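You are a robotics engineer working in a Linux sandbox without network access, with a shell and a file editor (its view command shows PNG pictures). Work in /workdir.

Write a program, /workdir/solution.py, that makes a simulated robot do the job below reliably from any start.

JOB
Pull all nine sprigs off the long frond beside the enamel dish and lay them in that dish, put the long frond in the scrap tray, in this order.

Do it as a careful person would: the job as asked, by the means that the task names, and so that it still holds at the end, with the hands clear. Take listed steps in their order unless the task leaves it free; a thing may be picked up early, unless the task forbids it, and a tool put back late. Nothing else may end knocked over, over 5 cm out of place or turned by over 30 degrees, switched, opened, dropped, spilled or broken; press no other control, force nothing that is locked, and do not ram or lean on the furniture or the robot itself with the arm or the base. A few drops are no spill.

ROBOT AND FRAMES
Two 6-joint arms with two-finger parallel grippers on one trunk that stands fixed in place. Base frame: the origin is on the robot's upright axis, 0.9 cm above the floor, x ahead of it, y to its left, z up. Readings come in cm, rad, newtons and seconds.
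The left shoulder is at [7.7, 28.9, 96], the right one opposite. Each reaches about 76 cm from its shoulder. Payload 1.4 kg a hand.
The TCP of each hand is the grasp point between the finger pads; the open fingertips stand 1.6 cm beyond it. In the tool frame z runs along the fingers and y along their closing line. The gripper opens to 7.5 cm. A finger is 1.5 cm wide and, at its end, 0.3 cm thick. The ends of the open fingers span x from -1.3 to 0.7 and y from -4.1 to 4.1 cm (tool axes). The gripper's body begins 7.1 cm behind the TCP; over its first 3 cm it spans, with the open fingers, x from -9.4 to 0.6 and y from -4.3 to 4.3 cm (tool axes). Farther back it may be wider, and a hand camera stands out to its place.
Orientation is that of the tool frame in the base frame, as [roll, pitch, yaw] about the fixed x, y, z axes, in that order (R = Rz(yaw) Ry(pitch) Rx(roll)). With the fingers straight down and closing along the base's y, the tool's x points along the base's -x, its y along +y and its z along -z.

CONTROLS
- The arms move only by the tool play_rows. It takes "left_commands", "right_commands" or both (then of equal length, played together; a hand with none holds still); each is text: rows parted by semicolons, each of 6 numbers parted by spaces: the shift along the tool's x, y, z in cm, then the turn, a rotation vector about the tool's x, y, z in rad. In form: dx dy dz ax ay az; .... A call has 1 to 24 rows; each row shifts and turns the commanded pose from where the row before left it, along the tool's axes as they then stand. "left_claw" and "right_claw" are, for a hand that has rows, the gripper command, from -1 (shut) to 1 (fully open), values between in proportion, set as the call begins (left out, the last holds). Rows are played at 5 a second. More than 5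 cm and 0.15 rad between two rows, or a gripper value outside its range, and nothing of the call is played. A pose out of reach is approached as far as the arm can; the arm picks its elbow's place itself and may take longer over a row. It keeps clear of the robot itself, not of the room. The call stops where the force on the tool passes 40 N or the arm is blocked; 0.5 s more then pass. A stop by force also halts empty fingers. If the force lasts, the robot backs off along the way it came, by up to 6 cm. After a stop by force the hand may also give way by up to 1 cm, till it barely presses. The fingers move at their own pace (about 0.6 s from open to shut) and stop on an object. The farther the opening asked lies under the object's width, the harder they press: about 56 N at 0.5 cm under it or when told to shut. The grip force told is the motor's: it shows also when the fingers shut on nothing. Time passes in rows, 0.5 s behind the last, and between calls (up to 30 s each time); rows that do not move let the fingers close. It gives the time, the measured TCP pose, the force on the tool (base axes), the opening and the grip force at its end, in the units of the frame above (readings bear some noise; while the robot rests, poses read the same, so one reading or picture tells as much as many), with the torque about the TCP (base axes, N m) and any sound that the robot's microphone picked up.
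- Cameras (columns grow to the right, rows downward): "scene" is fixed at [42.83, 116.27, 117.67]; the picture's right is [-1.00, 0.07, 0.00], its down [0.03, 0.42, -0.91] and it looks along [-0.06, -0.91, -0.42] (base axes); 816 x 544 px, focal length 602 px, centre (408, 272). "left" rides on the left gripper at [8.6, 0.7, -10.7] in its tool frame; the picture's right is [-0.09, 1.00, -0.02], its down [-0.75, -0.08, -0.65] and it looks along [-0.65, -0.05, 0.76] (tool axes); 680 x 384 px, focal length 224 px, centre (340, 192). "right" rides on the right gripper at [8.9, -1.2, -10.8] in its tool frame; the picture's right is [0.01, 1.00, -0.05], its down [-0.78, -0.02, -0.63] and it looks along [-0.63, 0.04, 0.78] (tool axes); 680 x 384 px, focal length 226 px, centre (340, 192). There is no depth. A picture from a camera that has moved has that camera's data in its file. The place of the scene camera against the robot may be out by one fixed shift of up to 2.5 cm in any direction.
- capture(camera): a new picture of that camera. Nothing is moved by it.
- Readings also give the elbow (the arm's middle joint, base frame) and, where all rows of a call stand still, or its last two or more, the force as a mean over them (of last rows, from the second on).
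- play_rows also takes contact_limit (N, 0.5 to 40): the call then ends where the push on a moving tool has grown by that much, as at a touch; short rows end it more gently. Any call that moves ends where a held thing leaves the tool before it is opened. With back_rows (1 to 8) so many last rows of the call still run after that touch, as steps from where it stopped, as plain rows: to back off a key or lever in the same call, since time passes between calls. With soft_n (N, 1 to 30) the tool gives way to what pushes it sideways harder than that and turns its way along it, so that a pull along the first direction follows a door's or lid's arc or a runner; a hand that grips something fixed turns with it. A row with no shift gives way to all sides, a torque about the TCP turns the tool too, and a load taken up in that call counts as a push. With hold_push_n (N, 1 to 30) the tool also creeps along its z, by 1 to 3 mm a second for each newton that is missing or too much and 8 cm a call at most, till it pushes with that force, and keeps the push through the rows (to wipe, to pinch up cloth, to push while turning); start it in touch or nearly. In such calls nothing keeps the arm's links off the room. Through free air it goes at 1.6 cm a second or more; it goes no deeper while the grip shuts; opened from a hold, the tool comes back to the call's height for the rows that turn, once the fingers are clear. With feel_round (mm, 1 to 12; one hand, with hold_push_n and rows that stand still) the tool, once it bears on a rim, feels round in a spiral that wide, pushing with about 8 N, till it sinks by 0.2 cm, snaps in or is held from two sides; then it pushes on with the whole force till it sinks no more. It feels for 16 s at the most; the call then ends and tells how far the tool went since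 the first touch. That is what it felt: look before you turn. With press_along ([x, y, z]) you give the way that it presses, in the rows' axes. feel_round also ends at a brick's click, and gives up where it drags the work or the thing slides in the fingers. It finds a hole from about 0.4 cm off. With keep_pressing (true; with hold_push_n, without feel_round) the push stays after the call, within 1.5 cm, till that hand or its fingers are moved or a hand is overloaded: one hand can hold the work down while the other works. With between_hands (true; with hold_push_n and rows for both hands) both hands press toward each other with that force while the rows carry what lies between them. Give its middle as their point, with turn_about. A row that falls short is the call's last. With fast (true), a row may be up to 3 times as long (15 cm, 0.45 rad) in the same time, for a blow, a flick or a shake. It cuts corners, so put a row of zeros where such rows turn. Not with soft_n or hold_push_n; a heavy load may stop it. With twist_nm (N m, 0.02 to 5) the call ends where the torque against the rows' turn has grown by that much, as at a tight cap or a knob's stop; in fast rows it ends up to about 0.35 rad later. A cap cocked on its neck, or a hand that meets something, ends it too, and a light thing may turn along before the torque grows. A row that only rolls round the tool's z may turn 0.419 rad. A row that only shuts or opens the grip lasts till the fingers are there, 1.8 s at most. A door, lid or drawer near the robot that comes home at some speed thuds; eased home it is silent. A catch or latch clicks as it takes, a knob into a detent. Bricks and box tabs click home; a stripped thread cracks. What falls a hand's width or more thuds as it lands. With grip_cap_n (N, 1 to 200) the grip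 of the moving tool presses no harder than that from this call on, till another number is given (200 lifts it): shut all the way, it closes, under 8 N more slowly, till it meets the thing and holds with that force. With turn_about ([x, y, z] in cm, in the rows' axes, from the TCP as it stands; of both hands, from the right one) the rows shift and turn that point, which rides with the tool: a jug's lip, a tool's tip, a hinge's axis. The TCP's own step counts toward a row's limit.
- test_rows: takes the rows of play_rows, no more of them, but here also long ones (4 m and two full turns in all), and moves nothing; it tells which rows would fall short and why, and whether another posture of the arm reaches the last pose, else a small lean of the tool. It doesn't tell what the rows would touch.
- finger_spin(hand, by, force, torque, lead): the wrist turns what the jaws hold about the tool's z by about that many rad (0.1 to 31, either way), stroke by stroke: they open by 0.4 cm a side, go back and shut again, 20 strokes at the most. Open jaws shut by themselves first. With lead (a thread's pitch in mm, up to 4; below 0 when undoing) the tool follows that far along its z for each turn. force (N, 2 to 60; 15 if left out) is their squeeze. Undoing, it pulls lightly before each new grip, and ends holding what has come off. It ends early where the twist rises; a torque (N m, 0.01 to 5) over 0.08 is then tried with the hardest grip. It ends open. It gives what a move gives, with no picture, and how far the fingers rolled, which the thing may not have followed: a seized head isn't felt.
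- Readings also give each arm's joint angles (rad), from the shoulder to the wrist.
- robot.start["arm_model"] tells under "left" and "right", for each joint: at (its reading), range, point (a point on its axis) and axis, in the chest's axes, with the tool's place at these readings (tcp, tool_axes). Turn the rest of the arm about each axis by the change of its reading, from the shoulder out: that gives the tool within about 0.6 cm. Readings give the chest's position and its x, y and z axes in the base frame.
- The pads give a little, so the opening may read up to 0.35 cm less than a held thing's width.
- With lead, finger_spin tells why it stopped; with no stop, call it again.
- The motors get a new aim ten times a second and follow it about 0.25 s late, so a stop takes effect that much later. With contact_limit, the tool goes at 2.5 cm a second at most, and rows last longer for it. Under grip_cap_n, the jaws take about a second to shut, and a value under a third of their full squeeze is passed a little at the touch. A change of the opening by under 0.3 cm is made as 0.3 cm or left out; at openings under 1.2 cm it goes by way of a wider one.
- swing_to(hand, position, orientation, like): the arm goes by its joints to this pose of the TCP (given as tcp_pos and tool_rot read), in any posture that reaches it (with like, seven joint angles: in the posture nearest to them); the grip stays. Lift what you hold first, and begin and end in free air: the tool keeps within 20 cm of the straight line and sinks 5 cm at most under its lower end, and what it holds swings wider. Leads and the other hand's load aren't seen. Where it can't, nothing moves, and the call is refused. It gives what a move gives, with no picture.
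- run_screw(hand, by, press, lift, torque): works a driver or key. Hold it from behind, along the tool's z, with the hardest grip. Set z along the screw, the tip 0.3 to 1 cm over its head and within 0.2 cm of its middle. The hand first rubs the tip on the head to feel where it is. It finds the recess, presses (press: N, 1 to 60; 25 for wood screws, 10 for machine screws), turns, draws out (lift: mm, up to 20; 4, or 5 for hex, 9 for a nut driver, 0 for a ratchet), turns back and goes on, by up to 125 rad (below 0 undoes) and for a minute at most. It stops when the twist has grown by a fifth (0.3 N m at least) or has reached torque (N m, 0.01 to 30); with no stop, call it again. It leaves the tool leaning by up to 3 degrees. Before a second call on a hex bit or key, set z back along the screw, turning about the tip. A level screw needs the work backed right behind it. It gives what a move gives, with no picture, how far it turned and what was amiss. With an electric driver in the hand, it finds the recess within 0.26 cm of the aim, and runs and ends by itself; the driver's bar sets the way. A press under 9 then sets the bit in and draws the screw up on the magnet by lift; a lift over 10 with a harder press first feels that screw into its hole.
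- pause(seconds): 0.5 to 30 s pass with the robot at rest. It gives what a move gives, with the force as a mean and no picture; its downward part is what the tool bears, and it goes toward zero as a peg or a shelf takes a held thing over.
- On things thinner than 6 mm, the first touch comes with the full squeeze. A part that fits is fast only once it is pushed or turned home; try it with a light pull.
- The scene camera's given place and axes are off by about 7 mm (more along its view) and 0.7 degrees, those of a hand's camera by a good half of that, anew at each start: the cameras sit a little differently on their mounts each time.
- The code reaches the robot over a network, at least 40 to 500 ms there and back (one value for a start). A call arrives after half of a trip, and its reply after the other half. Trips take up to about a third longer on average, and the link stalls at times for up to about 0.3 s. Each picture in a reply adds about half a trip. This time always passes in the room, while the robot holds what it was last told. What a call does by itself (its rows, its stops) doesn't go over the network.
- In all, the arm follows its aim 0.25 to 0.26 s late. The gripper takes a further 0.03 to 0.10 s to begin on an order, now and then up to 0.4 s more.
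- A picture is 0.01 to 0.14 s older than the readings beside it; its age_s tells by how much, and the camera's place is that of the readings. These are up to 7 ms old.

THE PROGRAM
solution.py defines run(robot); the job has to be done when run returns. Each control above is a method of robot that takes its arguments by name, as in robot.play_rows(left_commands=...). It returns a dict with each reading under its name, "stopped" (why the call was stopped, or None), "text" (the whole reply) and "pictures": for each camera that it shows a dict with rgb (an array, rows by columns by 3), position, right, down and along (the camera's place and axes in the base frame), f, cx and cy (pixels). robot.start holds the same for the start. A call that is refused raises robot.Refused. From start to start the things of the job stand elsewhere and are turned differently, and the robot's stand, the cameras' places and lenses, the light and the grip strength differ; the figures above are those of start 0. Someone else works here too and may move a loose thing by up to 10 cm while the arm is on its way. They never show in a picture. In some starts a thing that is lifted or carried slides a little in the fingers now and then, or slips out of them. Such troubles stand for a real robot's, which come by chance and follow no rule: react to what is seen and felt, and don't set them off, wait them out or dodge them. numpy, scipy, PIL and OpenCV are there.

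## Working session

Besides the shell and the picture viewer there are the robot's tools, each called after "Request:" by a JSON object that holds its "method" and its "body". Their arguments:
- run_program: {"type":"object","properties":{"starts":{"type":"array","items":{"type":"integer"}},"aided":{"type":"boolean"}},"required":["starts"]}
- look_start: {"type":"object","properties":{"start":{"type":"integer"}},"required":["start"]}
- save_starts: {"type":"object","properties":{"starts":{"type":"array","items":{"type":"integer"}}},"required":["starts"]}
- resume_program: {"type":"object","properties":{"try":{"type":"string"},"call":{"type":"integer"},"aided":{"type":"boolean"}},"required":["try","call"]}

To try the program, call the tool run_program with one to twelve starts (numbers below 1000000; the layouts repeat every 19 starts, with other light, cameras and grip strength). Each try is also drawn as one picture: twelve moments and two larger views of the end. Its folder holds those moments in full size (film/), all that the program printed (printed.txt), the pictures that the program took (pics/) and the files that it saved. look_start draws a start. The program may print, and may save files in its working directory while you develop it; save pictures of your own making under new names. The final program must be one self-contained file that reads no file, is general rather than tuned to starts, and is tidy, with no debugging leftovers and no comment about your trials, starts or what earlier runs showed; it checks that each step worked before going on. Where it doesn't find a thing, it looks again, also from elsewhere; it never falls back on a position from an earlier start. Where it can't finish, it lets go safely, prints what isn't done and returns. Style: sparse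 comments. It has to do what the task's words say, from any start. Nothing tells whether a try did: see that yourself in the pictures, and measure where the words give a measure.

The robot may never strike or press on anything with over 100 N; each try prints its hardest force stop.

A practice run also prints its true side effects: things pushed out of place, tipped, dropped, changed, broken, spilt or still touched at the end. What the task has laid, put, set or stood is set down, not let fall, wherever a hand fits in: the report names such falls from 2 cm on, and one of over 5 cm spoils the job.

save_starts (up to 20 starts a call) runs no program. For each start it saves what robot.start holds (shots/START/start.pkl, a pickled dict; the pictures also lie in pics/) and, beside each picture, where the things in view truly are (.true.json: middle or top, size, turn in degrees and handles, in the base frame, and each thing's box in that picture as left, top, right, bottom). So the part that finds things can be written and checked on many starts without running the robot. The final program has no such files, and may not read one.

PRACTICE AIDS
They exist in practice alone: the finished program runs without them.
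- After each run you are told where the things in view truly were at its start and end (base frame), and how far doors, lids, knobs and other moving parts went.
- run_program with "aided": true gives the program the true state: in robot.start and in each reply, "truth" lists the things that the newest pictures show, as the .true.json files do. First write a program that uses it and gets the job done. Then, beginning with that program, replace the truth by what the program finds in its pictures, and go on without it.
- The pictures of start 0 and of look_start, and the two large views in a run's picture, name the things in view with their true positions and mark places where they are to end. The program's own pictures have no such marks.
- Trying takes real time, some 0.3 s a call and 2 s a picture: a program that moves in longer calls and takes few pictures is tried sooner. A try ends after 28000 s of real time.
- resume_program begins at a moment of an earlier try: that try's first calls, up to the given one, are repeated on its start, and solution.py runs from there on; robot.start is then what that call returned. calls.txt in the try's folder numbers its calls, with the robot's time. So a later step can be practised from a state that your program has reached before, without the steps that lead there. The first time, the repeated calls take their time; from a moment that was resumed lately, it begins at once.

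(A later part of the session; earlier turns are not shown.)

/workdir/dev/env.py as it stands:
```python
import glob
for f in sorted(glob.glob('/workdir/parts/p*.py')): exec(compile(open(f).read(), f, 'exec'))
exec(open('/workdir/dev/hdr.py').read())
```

View /workdir/v/a.png

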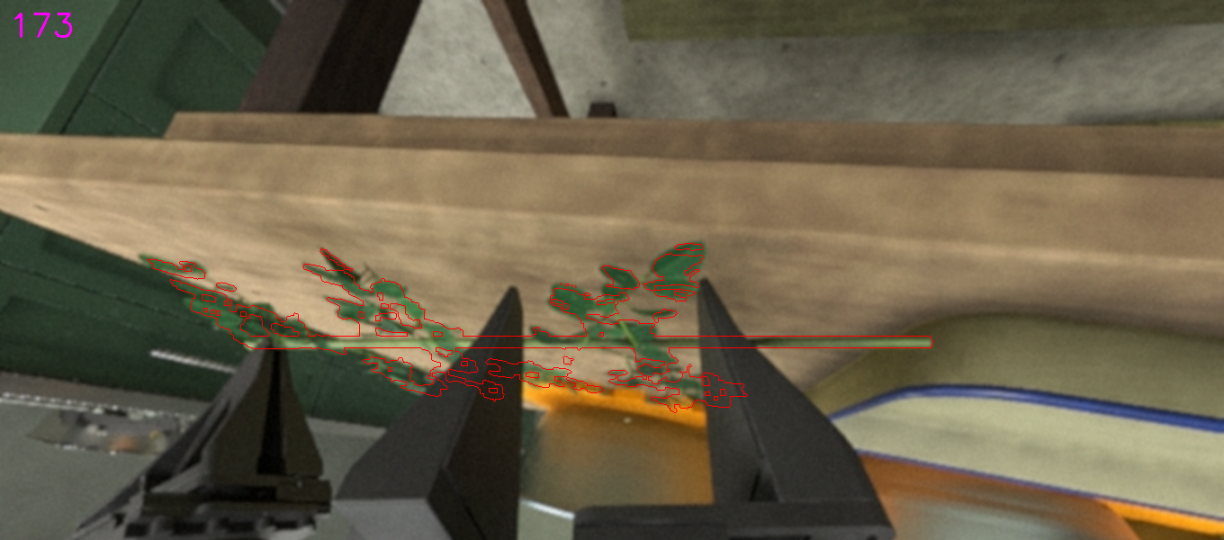

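```bash
cd /workdir; cat dev/t30.py; cat dev/t31.py; cat dev/hdr.py | head -60
```

```text
exec(open('/workdir/dev/env.py').read())
import re
def grips(run):
    L,F,S,views=load_sights(run); N=open(run+'/notes.txt').read().splitlines();out=[]
    M=[(int(m[1]),int(m[2]),np.array(m[3].split(),float),float(m[4]),np.array(m[5].split(),float),float(m[6])) for l in N if (m:=re.match(r'\[(\d+) .*MEET left \[(\d)\].*tips \[(.*?)\] (\S+) \[(.*?)\] w (\S+)',l))]
    T=lambda r:Pose(r['left_tcp_pos'],Rotation.from_euler('xyz',r['left_tool_rot']).as_matrix())
    for i,r in enumerate(L):
        c=r.get('call',('',{}))[1]
        if c.get('grip_cap_n',99)<6 and 'left_claw' in c and 'grip_cap_n' not in L[i-1]['call'][1]:
            m=[m for m in M if m[0]<i][-1]; W=[]
            for q in L[i:]:
                if q['call'][1].get('left_claw',-1)>-1: break
                if 'left_gripper_width' in q:
                    w=q['left_gripper_width']; P='pop' in q['text']
                    if not W or abs(w-last)>.12 or P: W.append(f"{w:.2f}/{q['left_gripper_force']:.0f}"+'P'*P); last=w
            j=max(k for k in range(i) if 'left_tcp_pos' in L[k]);key=things(L[0],'leafy sprig')[m[1]]['size']
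            sp=lambda r:min(things(r,'leafy sprig'),key=lambda s:np.linalg.norm(np.array(s['size'])-key))
            if i-1 not in S or not things(L[j],'leafy sprig'): continue
            s=S[i-1];rel=Pose(*s['out']).inverse@Pose(*s['views'][0][2])
            out.append(dict(run=run.split('start')[1],call=i,sprig=m[1],yaw=m[3],lean=m[4],w=m[5],W=W,lost=last<1.5,rel=(rel.p,rel.R),leaves=F.leaves[m[1]],fit=s['likeness'],w0=r['left_gripper_width'],f0=L[i+1].get('left_gripper_force'),w1=L[i+1].get('left_gripper_width'),
               ds=(np.array(sp(r)['centre'])-sp(L[j])['centre'])@T(r).R,dh=(T(r).p-T(L[j]).p)@T(r).R,dyaw=sp(r)['yaw']-sp(L[j])['yaw'],rely=sp(r)['yaw']-things(r,'long frond')[0]['yaw'],tilt=(sp(L[j])['tilt'],sp(r)['tilt'])))
    return out
if sys.argv[0].endswith('t30.py'):
    G=[g for run in sys.argv[1:] for g in grips(run)];pickle.dump(G,open('v/grips.pkl','wb'))
    for g in sorted(G,key=lambda g:(g['sprig'],(g['yaw']+90)%180)): print(g['sprig'],g['run'],g['call'],round(g['yaw']),g['lean'][0],'ds',*g['ds'][:2].round(1),'dh',*g['dh'][:2].round(1),'dyaw',g['dyaw'],g['rely'],g['w'],*g['W'][:3],'LOST'*g['lost'])
exec(open('/workdir/dev/env.py').read())
from scipy.spatial import ConvexHull
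G=pickle.load(open('v/grips.pkl','rb'))
def surface(P,n=12):
    H=ConvexHull(P);w=np.array([(i,j,n-i-j) for i in range(n+1) for j in range(n+1-i)])/n
    return np.einsum('wk,skd->swd',w,P[H.simplices]).reshape(-1,3)
ims=[];k=26
for g in sorted(G,key=lambda g:(g['sprig'],(g['yaw']+90)%180)):
    if g['sprig'] not in map(int,sys.argv[1]): continue
    P=np.vstack([g['leaves'],lifted(SPRIG_ROOTS[g['sprig']],.3)]);Q=Pose(*g['rel']).inverse(surface(P,24))
    im=np.zeros((150,220,3),np.uint8);px=lambda q:np.int32((np.asarray(q)[...,[0,2]]+[4.5,3.2])*k)
    cv2.fillConvexPoly(im,np.int32(convex(px(Q))),(50,50,50))
    for s,c in((-1,0),(1,2)):
        for d,v in((.6,110),(.25,255)):
            m=np.zeros(im.shape[:2],np.uint8);cv2.fillConvexPoly(m,np.int32(convex(px(Q[s*Q[:,1]>(s*Q[:,1]).max()-d]))),1);im[m>0,c]=v
    cv2.polylines(im,[px([[.7,0,-3],[.7,0,1.6],[-.1,0,1.6],[-1.3,0,0],[-4,0,-3]])],False,(0,255,0))
    cv2.putText(im,f"{g['sprig']} {g['run']} {g['yaw']:.0f} w{np.ptp(Q[:,1]):.1f} c{(Q[:,1].max()+Q[:,1].min())/2:.1f}",(2,14),0,.5,(255,255,255));cv2.putText(im,' '.join(g['W'][:3]),(2,144),0,.5,(0,0,255) if g['lost'] else (255,255,255));ims.append(im)
sheet(ims,7)
import pickle, time, warnings, glob, json, sys
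np.set_printoptions(linewidth=200, suppress=True, precision=2)
def note(*a): print(*[np.round(x, 2) if isinstance(x, (float, np.floating)) else x for x in a])
def load(path):
    L = pickle.load(open(path + '/log.pkl', 'rb')); cur = {}; out = []
    for r in L:
        cur = {**cur, **r}; out.append(cur)
    return out
def things(r, name): return [x for x in r['truth'] if x['name'] == name]
def true_frond(r):
    f = things(r, 'long frond')[0]; a = np.radians(f['yaw'])
    return Pose.level(np.array(f['centre']) - 16.5*heading(a) - .3*UP, a)
class Fake:
    def __init__(s, start): s.start = start
def view_of(arm, r):
    arm.read({**r, 'text': ''}); return arm.view(r['pictures'][arm.side])
def u8(x, lo, hi):
    return cv2.cvtColor(np.uint8(np.clip((np.nan_to_num(np.float32(x), nan=lo) - lo) / (hi - lo), 0, 1) * 255), cv2.COLOR_GRAY2BGR)
def sheet(ims, cols, path='v/a.png', scale=1):
    h = max(i.shape[0] for i in ims); w = max(i.shape[1] for i in ims)
    ims = [np.pad(i, ((0, h - i.shape[0]), (0, w - i.shape[1]), (0, 0))) for i in ims]
    while len(ims) % cols: ims.append(ims[0] * 0)
    o = np.vstack([np.hstack(ims[i:i + cols]) for i in range(0, len(ims), cols)])
    cv2.imwrite(path, cv2.resize(o, None, fx=scale, fy=scale, interpolation=cv2.INTER_AREA if scale < 1 else cv2.INTER_CUBIC))
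def load2(path):
    L = pickle.load(open(path + '/log.pkl', 'rb'))
    return L
def with_pics(path, i, r):
    r = dict(r); r['pictures'] = {c: {**p, 'rgb': cv2.imdecode(p['rgb'], 1)} for c, p in (r.get('pictures') or {}).items()}
    return r
class Done(BaseException): pass
class Replay:
    class Refused(Exception): pass
    def __init__(s, path, upto=10**9):
        s.path = path; s.L = load2(path); s.i = 0; s.start = with_pics(path, 0, s.L[0]); s.upto = min(upto, len(s.L) - 1)
    def __getattr__(s, name):
        def call(**kw):
            if s.i >= s.upto: raise Done()
            s.i += 1
            assert s.L[s.i]['call'][0] == name, ('replay diverged', s.i)
            return with_pics(s.path, s.i, s.L[s.i])
        return call
def load_sights(path):
    L = load2(path); model, S = pickle.load(open(path + '/sights.pkl', 'rb'))
    F = Frond.__new__(Frond); F.leaves, F.hulls, F.debug = model
    def views(s):
        out = []
        for i, cam, tool, opening, clutter in s['views']:
            pic = list(with_pics(path, i, L[i])['pictures'].values())[0]
            v = View(pic, Pose(*cam), Pose(*tool), opening, np.eye(3)); v.clutter = np.unpackbits(clutter).reshape(v.leaf.shape) > 0; out.append(v)
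        return out
    return L, F, {s['call']: s for s in S}, views
def overlay(v, F, pose, sprigs, color=(0, 0, 255), k=2):
    im = cv2.resize(v.rgb[..., ::-1], None, fx=k, fy=k, interpolation=cv2.INTER_CUBIC)
    m = np.zeros(im.shape[:2], np.uint8); P = pose(F.cloud(sprigs)[0]); px = np.round((v.pixels(P) + .5) * k - .5).astype(int)
    ok = (px >= 0).all(1) & (px < m.shape[::-1]).all(1); m[px[ok, 1], px[ok, 0]] = 1
    m = cv2.morphologyEx(m, cv2.MORPH_CLOSE, np.ones((2 * k + 1,) * 2))
    im[cv2.dilate(m, disc(1)) > m] = color
    return im
_stores = {}
```

```bash
cd /workdir; ls; ls parts; wc parts/*; cat parts/p5*
```

```text
dev
old
parts
pics
runs
shots
solution.py
start0
v
p1_geom.py
p2_arm.py
p3_vessel.py
p4_frond.py
p5_plan.py
p6_job.py
  236  1121  8969 parts/p1_geom.py
  233  1092 10611 parts/p2_arm.py
  208  1207 10582 parts/p3_vessel.py
  312  2150 18062 parts/p4_frond.py
  227  1838 14319 parts/p5_plan.py
  574  2858 28244 parts/p6_job.py
 1790 10266 90787 total
# ---------------------------------------------------------------- planning

# Heights over the bench: of a held frond, and of fingertips that cross the dish's rim or stay inside it.
CARRY_HEIGHT, CROSSING_HEIGHT, HOVER_HEIGHT = 4.6, 4.3, 3.5
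FINGER_THICKNESS, RELEASE = 0.55, 1.6


class Grasp:
    """A tool pose in the frame of the thing that it takes."""

    def __init__(self, tool, width, opening, cost):
        self.tool, self.width, self.opening, self.cost = tool, width, opening, cost
        self.tips = tool(FINGERTIP)


def edge_grasps(points, others, side_leans=(0,)):
    """Ways to pinch a sprig where both pads meet its outline squarely, with the fingers clear of other points."""
    edge, along = polygon_points(convex(points[:, :2])), np.arange(-4, 4, 0.1)
    ways, costs = [], []
    for yaw in np.radians(np.arange(-180, 180, 5)):
        frame = Pose.level(points.mean(0) * [1, 1, 0], yaw)
        own, outline, near = map(frame.inverse, (points, edge, others))
        cuts = np.abs(outline[:, 0] - along[:, None]) < 0.3
        chords = np.where(cuts, outline[:, 1], -9).max(1) - np.where(cuts, outline[:, 1], 9).min(1)
        sides, width = (own[:, 1].min(), own[:, 1].max()), np.ptp(own[:, 1])
        heights = [own[np.abs(own[:, 1] - side) < 0.3, 2].mean() for side in sides]
        spot = np.array([along[chords > chords.max() - 0.15].mean(), np.mean(sides), np.mean(heights)])
        abreast = np.abs(near[:, 0] - spot[0]) < 1.25 + 0.4 * near[:, 2]
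        beside = np.abs(near[abreast, 1] - spot[1]).min(initial=9) - width / 2
        gap = min((FULL_OPENING - width) / 2, 0.6 * (beside - FINGER_THICKNESS), 1.2)
        ways.append((frame(spot), yaw, width, gap, heights[1] - heights[0]))
        costs.append(8 * (width - chords.max()) + 0.3 * width)
    costs = ndimage.uniform_filter1d(costs, 5, mode="wrap")
    grasps = [Grasp(hand_at(spot, yaw, lean, side_lean, PAD), width, width + 2 * gap,
                    cost + 4 * (1.2 - gap) ** 2 + 1.5 * (step - width * side_lean) ** 2 + lean + 15 * side_lean ** 2)
              for cost, (spot, yaw, width, gap, step) in zip(costs, ways) if gap > 0.45 and cost < min(costs) + 2.5
              for lean, side_lean in itertools.product((0.25, 0.4, 0.55), side_leans)]
    least = min((grasp.cost for grasp in grasps), default=0)
    return [Grasp(grasp.tool, grasp.width, grasp.opening, 1.5 * (grasp.cost - least)) for grasp in grasps]


def stem_grasp(along, yaw, lean, side_lean, below, cost):
    """A grasp across the stem whose lowest finger corner comes that far below the stem."""
    tool = hand_at([along, 0, STEM_RADIUS], yaw, lean, side_lean)
    lowest = tool([[x, 0, FINGERTIP[2]] for x in (-1.3, 0.7)])[:, 2].min()
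    down = unit(np.cross([1, 0, 0], tool.R[:, 1]))
    return Grasp(tool.shifted(-(lowest + below) * down / down[2]), 2 * STEM_RADIUS, 2.4, cost)


def butt_grasps():
    """Holds on a lying frond that keep the hand and its camera as far from the sprigs as they can."""
    return [stem_grasp(along, -np.pi, lean, side_lean, 0, lean + 2 * abs(side_lean) + 20 * side_lean ** 2 + 0.3 * along)
            for along in (2.1, 3.0) for lean in np.arange(-0.55, 0.61, 0.05)
            for side_lean in np.arange(-0.28, 0.29, 0.04)]


def air_grasps(places, leans):
    return [stem_grasp(along, -np.pi, lean, side_lean, 0.8, 0.3 * i + 0.5 * j + 2 * abs(side_lean))
            for i, along in enumerate(places) for j, lean in enumerate(leans) for side_lean in (0, 0.2, 0.4)]


def middle_grasps():
    return [stem_grasp(STEM_LENGTH / 2 + off, yaw, lean, side_lean, 0, 0.2 * abs(off) - lean + 3 * abs(side_lean))
            for off, yaw, lean, side_lean
            in itertools.product((0, -4, 4, 8), (0, -np.pi), (0, 0.15, 0.3), (0, -0.13, 0.13, -0.26, 0.26))]


def upright(hold):
    """A hold about the stem's middle, with the hand facing along x and not leaning aside."""
    R = rot(np.pi * (hold.R[1, 1] < 0) * UP) @ rot([-np.arctan(hold.R[2, 1] / hold.R[1, 1]), 0, 0])
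    return Pose(-R @ STEM_MIDDLE, R) @ hold


def carry_height(hold):
    """Height for a held frond at which the hand's body, too, stays well off the bench."""
    return max(CARRY_HEIGHT, 2.5 - hold(HandShape(0).points)[:, 2].min())


class Site:
    """The dish and the tray on a free strip of bench, which has tall things along its far side."""

    def __init__(self):
        self.dish, self.tray = Dish(), Tray()
        self.strip = self.near_end = None

    def is_clear(self, tool, opening):
        shape = HandShape(opening)
        along, aside, up = self.strip.inverse(tool(shape.points)).T
        behind = (along > -25) & (aside < -np.interp(up, (4, 9), (14, 11))) & (up < 16)
        rims = np.vstack([vessel.pose(vessel.edge) for vessel in (self.dish, self.tray)])
        return up.min() > 0.3 and not behind.any() and shape.distance(tool, rims) > 0.4

    def wrist_room(self, arm, p, R):
        """How far the wrist's motor keeps from the tall things, with a wider berth once it has brushed one."""
        _, aside, up = self.strip.inverse(arm.chain.wrist_motor(p, R)).T
        return np.maximum(aside + 10.5, up - 19) - min(arm.brushes, 3)

    def plan_meeting(self, holder, in_hand, seat, grasps, outline, pull):
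        """Where one arm should hold the frond for the other: (cost, frond's pose, grasp), or None.

        A sprig, which is to go by pull, comes over a free part of the dish if it can; the stem over bare bench.
        """
        hold, now, dish, taker = in_hand.inverse, holder.pose @ in_hand, self.dish, holder.other
        corners = lifted(convex(outline[:, :2]))
        for_sprig = pull is not None
        local = plane_grid((-39, 2), (-9, 12.1), 1 / 1.5, carry_height(hold)).reshape(-1, 3)
        exposure = np.interp(dish.edge_distance(local), (-5, 0, 4, 25), (0, 5, 5.5, 9) if for_sprig else (3, 1.2, 0, 0))

        def stations(grasp):
            return [grasp.tool, squared(grasp.tool).shifted(pull)] if for_sprig else [grasp.tool]

        def crowding(grasp):
            holding, taking = HandShape(2 * STEM_RADIUS), HandShape(grasp.opening)
            apart = min(min(taking.distance(tool, seat(holding.points)), holding.distance(seat, tool(taking.points)))
                        for tool in stations(grasp) + [grasp.tool.shifted(up * UP) for up in (4, 7)])
            over = min(taking.distance(tool, outline[::4], taking.BEHIND_FINGERS) for tool in stations(grasp))
            tight = 1.5 * max(3 - apart, 0) ** 2 + max(2.5 - over, 0) ** 2 + 10 * max(1.3 - min(apart, over), 0)
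            return grasp.cost + tight if min(apart, over) > 0.4 else np.inf

        best = (np.inf, None, None)
        for least, grasp in sorted(((crowding(grasp), grasp) for grasp in grasps), key=lambda item: item[0]):
            hands = [(tool, grasp.opening) for tool in stations(grasp)] + [(hold, 1.0)]
            fingers = np.vstack([finger_points(tool, opening) for tool, opening in hands])
            backdrop = grasp.tips + 3 * heading(hand_yaw(grasp.tool))
            options = []
            for yaw in self.strip.yaw + np.radians(np.arange(-54, 55, 6)) if least < best[0] else ():
                R = rot(yaw * UP)
                butts = dish.pose(local) - R @ (grasp.tips * [1, 1, 0])
                tips = dish.pose.inverse(butts[:, None] + fingers @ R.T)
                at_rim = np.abs(dish.edge_distance(tips)) < 2.2
                at_rim[:, -1] |= dish.edge_distance(tips[:, -1]) < 0
                rise = np.where(at_rim, CROSSING_HEIGHT - tips[..., 2], 0).max(1, initial=0)
                butts += np.outer(rise, UP)
                slack = np.minimum(holder.chain.slack(butts + R @ hold.p, R @ hold.R),
                                   taker.chain.slack(butts + R @ grasp.tool.p, R @ grasp.tool.R))
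                berth = self.wrist_room(holder, butts + R @ hold.p, R @ hold.R)
                farthest = self.strip.inverse(butts[:, None] + corners @ R.T)[..., 1].min(1)
                astray = self.strip.inverse(butts + R @ [STEM_LENGTH / 3, 0, 0])[:, 1]
                room, tip_room = (dish.room(dish.pose.inverse(butts + R @ spot)) for spot in (backdrop, STEM_ENDS[1]))
                cost = (least + exposure + 1.5 * rise + 1.3 * np.maximum(5 - room, 0)
                        + 0.7 * (not for_sprig) * np.maximum(3 - tip_room, 0)
                        + 0.03 * astray ** 2 + 1.5 * np.maximum(astray - 8, 0) + 10 * np.maximum(-berth, 0)
                        + 8 * np.maximum(0.3 - slack, 0) + 0.02 * np.linalg.norm(butts - now.p, axis=1)
                        + np.where((slack > 0.12) & (farthest > -13), 0, np.inf))
                options += [(cost[i], Pose(butts[i], R)) for i in np.argsort(cost)[:8] if cost[i] < best[0]]
            for cost, pose in sorted(options, key=lambda option: option[0]):
                if all(self.is_clear(pose @ tool, opening) for tool, opening in hands):
                    best = (cost, pose, grasp)
                    break
        return best if best[1] else None

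    def plan_laying(self, arm, grasp, hull):
        """Tool pose in the dish's frame for a held sprig: on free floor, filling the dish from its far end."""
        dish, centre, edge = self.dish, lifted(hull.mean(0)), polygon_points(hull, 1.0)
        hold = squared(grasp.tool).shifted(-centre)
        leaves = np.vstack([edge, (edge[::3] + centre) / 2]) - centre
        fingers = np.vstack([finger_points(hold, grasp.width + more) for more in (0, RELEASE)])
        spots = plane_grid((-10.2, 10.3), (-6, 6.1), 1 / 0.6).reshape(-1, 3)
        outward = heading(arm.bearing(dish.pose.p) - dish.pose.yaw - np.pi / 2)
        options = []
        for yaw in np.radians(np.arange(0, 360, 10)):
            points, tips = (spots[:, None] + part @ rot(yaw * UP).T for part in (leaves, fingers))
            inside = (dish.edge_distance(points).max(1) < -1.8) & (dish.edge_distance(tips).max(1) < -1.5)
            overlap = np.clip(1 - dish.room(points) / 0.5, 0, 1).mean(1)
            treading = np.clip(1.4 - dish.room(tips).min(1) / 0.6, 0, 1)
            packing = -spots[:, 0] - 0.5 * points[..., 0].min(1) - 0.25 * np.abs(spots[:, 1])
            for tilt in (0, 0.1, 0.2):
                R = rot(tilt * outward) @ rot(yaw * UP)
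                height = np.maximum(np.minimum(6 * overlap, 1.5) - (leaves @ R[2]).min(),
                                    1.2 * treading - (fingers @ R[2]).min())
                places = spots + R @ hold.p + np.outer(dish.floor + height, UP)
                slack = arm.chain.slack(dish.pose(places), dish.pose.R @ R @ hold.R)
                cost = packing + 120 * overlap + 6 * treading + 12 * tilt + np.where(inside & (slack > 0.1), 0, np.inf)
                options += [(cost[i], Pose(places[i], R @ hold.R))
                            for i in np.argsort(cost)[:20] if cost[i] < np.inf]
        tools = (tool for _, tool in sorted(options, key=lambda option: option[0]))
        return next((tool for tool in tools if self.is_clear(dish.pose @ tool, grasp.width + 1)), None)

    def plan_rest(self, arm, hold, spots):
        """Pose for a held frond over the strip: behind some spots, or as far back as can be reached."""
        along = self.strip.inverse(spots)[:, 0].min()
        for back, yaw in itertools.product(range(26, -24, -2), (0, -0.15, -0.3, -0.45)):
            pose = self.strip @ Pose.level([along - back, 1, carry_height(hold)], yaw) @ Pose([-14, 0, 0])
            if arm.slack(pose @ hold) > 0.08:
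                return pose
        raise Setback("the frond can't be drawn back from the dish")

    def plan_scrapping(self, arm, hold):
        """Tool pose in the tray's frame that lays a stem, held in that way, along the tray's middle."""
        # From a hand that leans aside, the stem slides down the lower finger.
        for roll in sorted(np.arange(-0.7, 0.71, 0.1), key=lambda roll: abs(abs(roll) - 0.3)):
            tool = Pose((self.tray.floor + STEM_RADIUS) * UP, rot([roll, 0, 0])) @ upright(hold)
            tool = tool.shifted(max(self.tray.floor + 0.3 - tool(FINGERTIP)[2], 0) * UP)
            if arm.slack(self.tray.pose @ tool) > 0.12 and self.is_clear(self.tray.pose @ tool, 1.0):
                return tool
        return None

    def resting_pose(self, pose):
        """How a bare stem comes to lie there on the bench, the dish and the tray."""
        along = np.linspace(-STEM_LENGTH / 2, STEM_LENGTH / 2, 67)
        middle = Pose.level(lifted(pose(STEM_MIDDLE)[:2], self.strip.p[2]), pose.yaw)
        support = np.zeros(len(along))
        for vessel, filling in ((self.dish, 1.5), (self.tray, 0)):
            distance = vessel.edge_distance((vessel.pose.inverse @ middle)(np.outer(along, [1, 0, 0])))
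            support += np.where(distance < -0.7, vessel.floor + filling, vessel.height * (distance < 0))
        height, slope = min(((support - slope * along).max(), slope) for slope in np.linspace(-0.25, 0.25, 51))
        return middle @ Pose(height * UP, rot([0, -slope, 0])) @ Pose([-STEM_LENGTH / 2, 0, 0])

    def stray_leaves(self, view, centre, radius):
        """Leaves of a single sprig that lies near a spot, outside the dish or on its rim; or None."""
        per_cm = 5
        grid = centre + plane_grid(*[(-radius - 10, radius + 10)] * 2, per_cm, SPRIG_HEIGHT / 2)
        leafy = np.nan_to_num(view.sample(view.unhidden(view.leaf), grid)) > 0.55
        leafy = cv2.morphologyEx(np.uint8(leafy), cv2.MORPH_OPEN, disc(1)) > 0
        leafy &= self.strip.inverse(grid)[..., 0] > self.near_end + 4
        outside = np.float32(leafy & (self.dish.edge_distance(self.dish.pose.inverse(grid)) > 0)) / per_cm ** 2
        close, wide = (cv2.filter2D(outside, -1, disc(reach * per_cm)) for reach in (3, 10))
        likely = (close > 3.5) & (wide < 60) & (np.linalg.norm(grid - centre, axis=-1) < radius)
        likely &= (np.abs(self.strip.inverse(grid)[..., 1]) < 16) & (unit(view.camera.p - grid)[..., 2] > 0.5)
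        note("   strays?", close.max(), wide.max(), likely.any())  #dbg
        if not likely.any():
            return None
        spot, points = grid[likely][blur(outside, 1.5 * per_cm)[likely].argmax()], grid[leafy]
        for reach in (3, 3.3, 3.6):
            leaves = points[np.linalg.norm(points - spot, axis=1) < reach]
            spot = leaves.mean(0)
        return leaves
```

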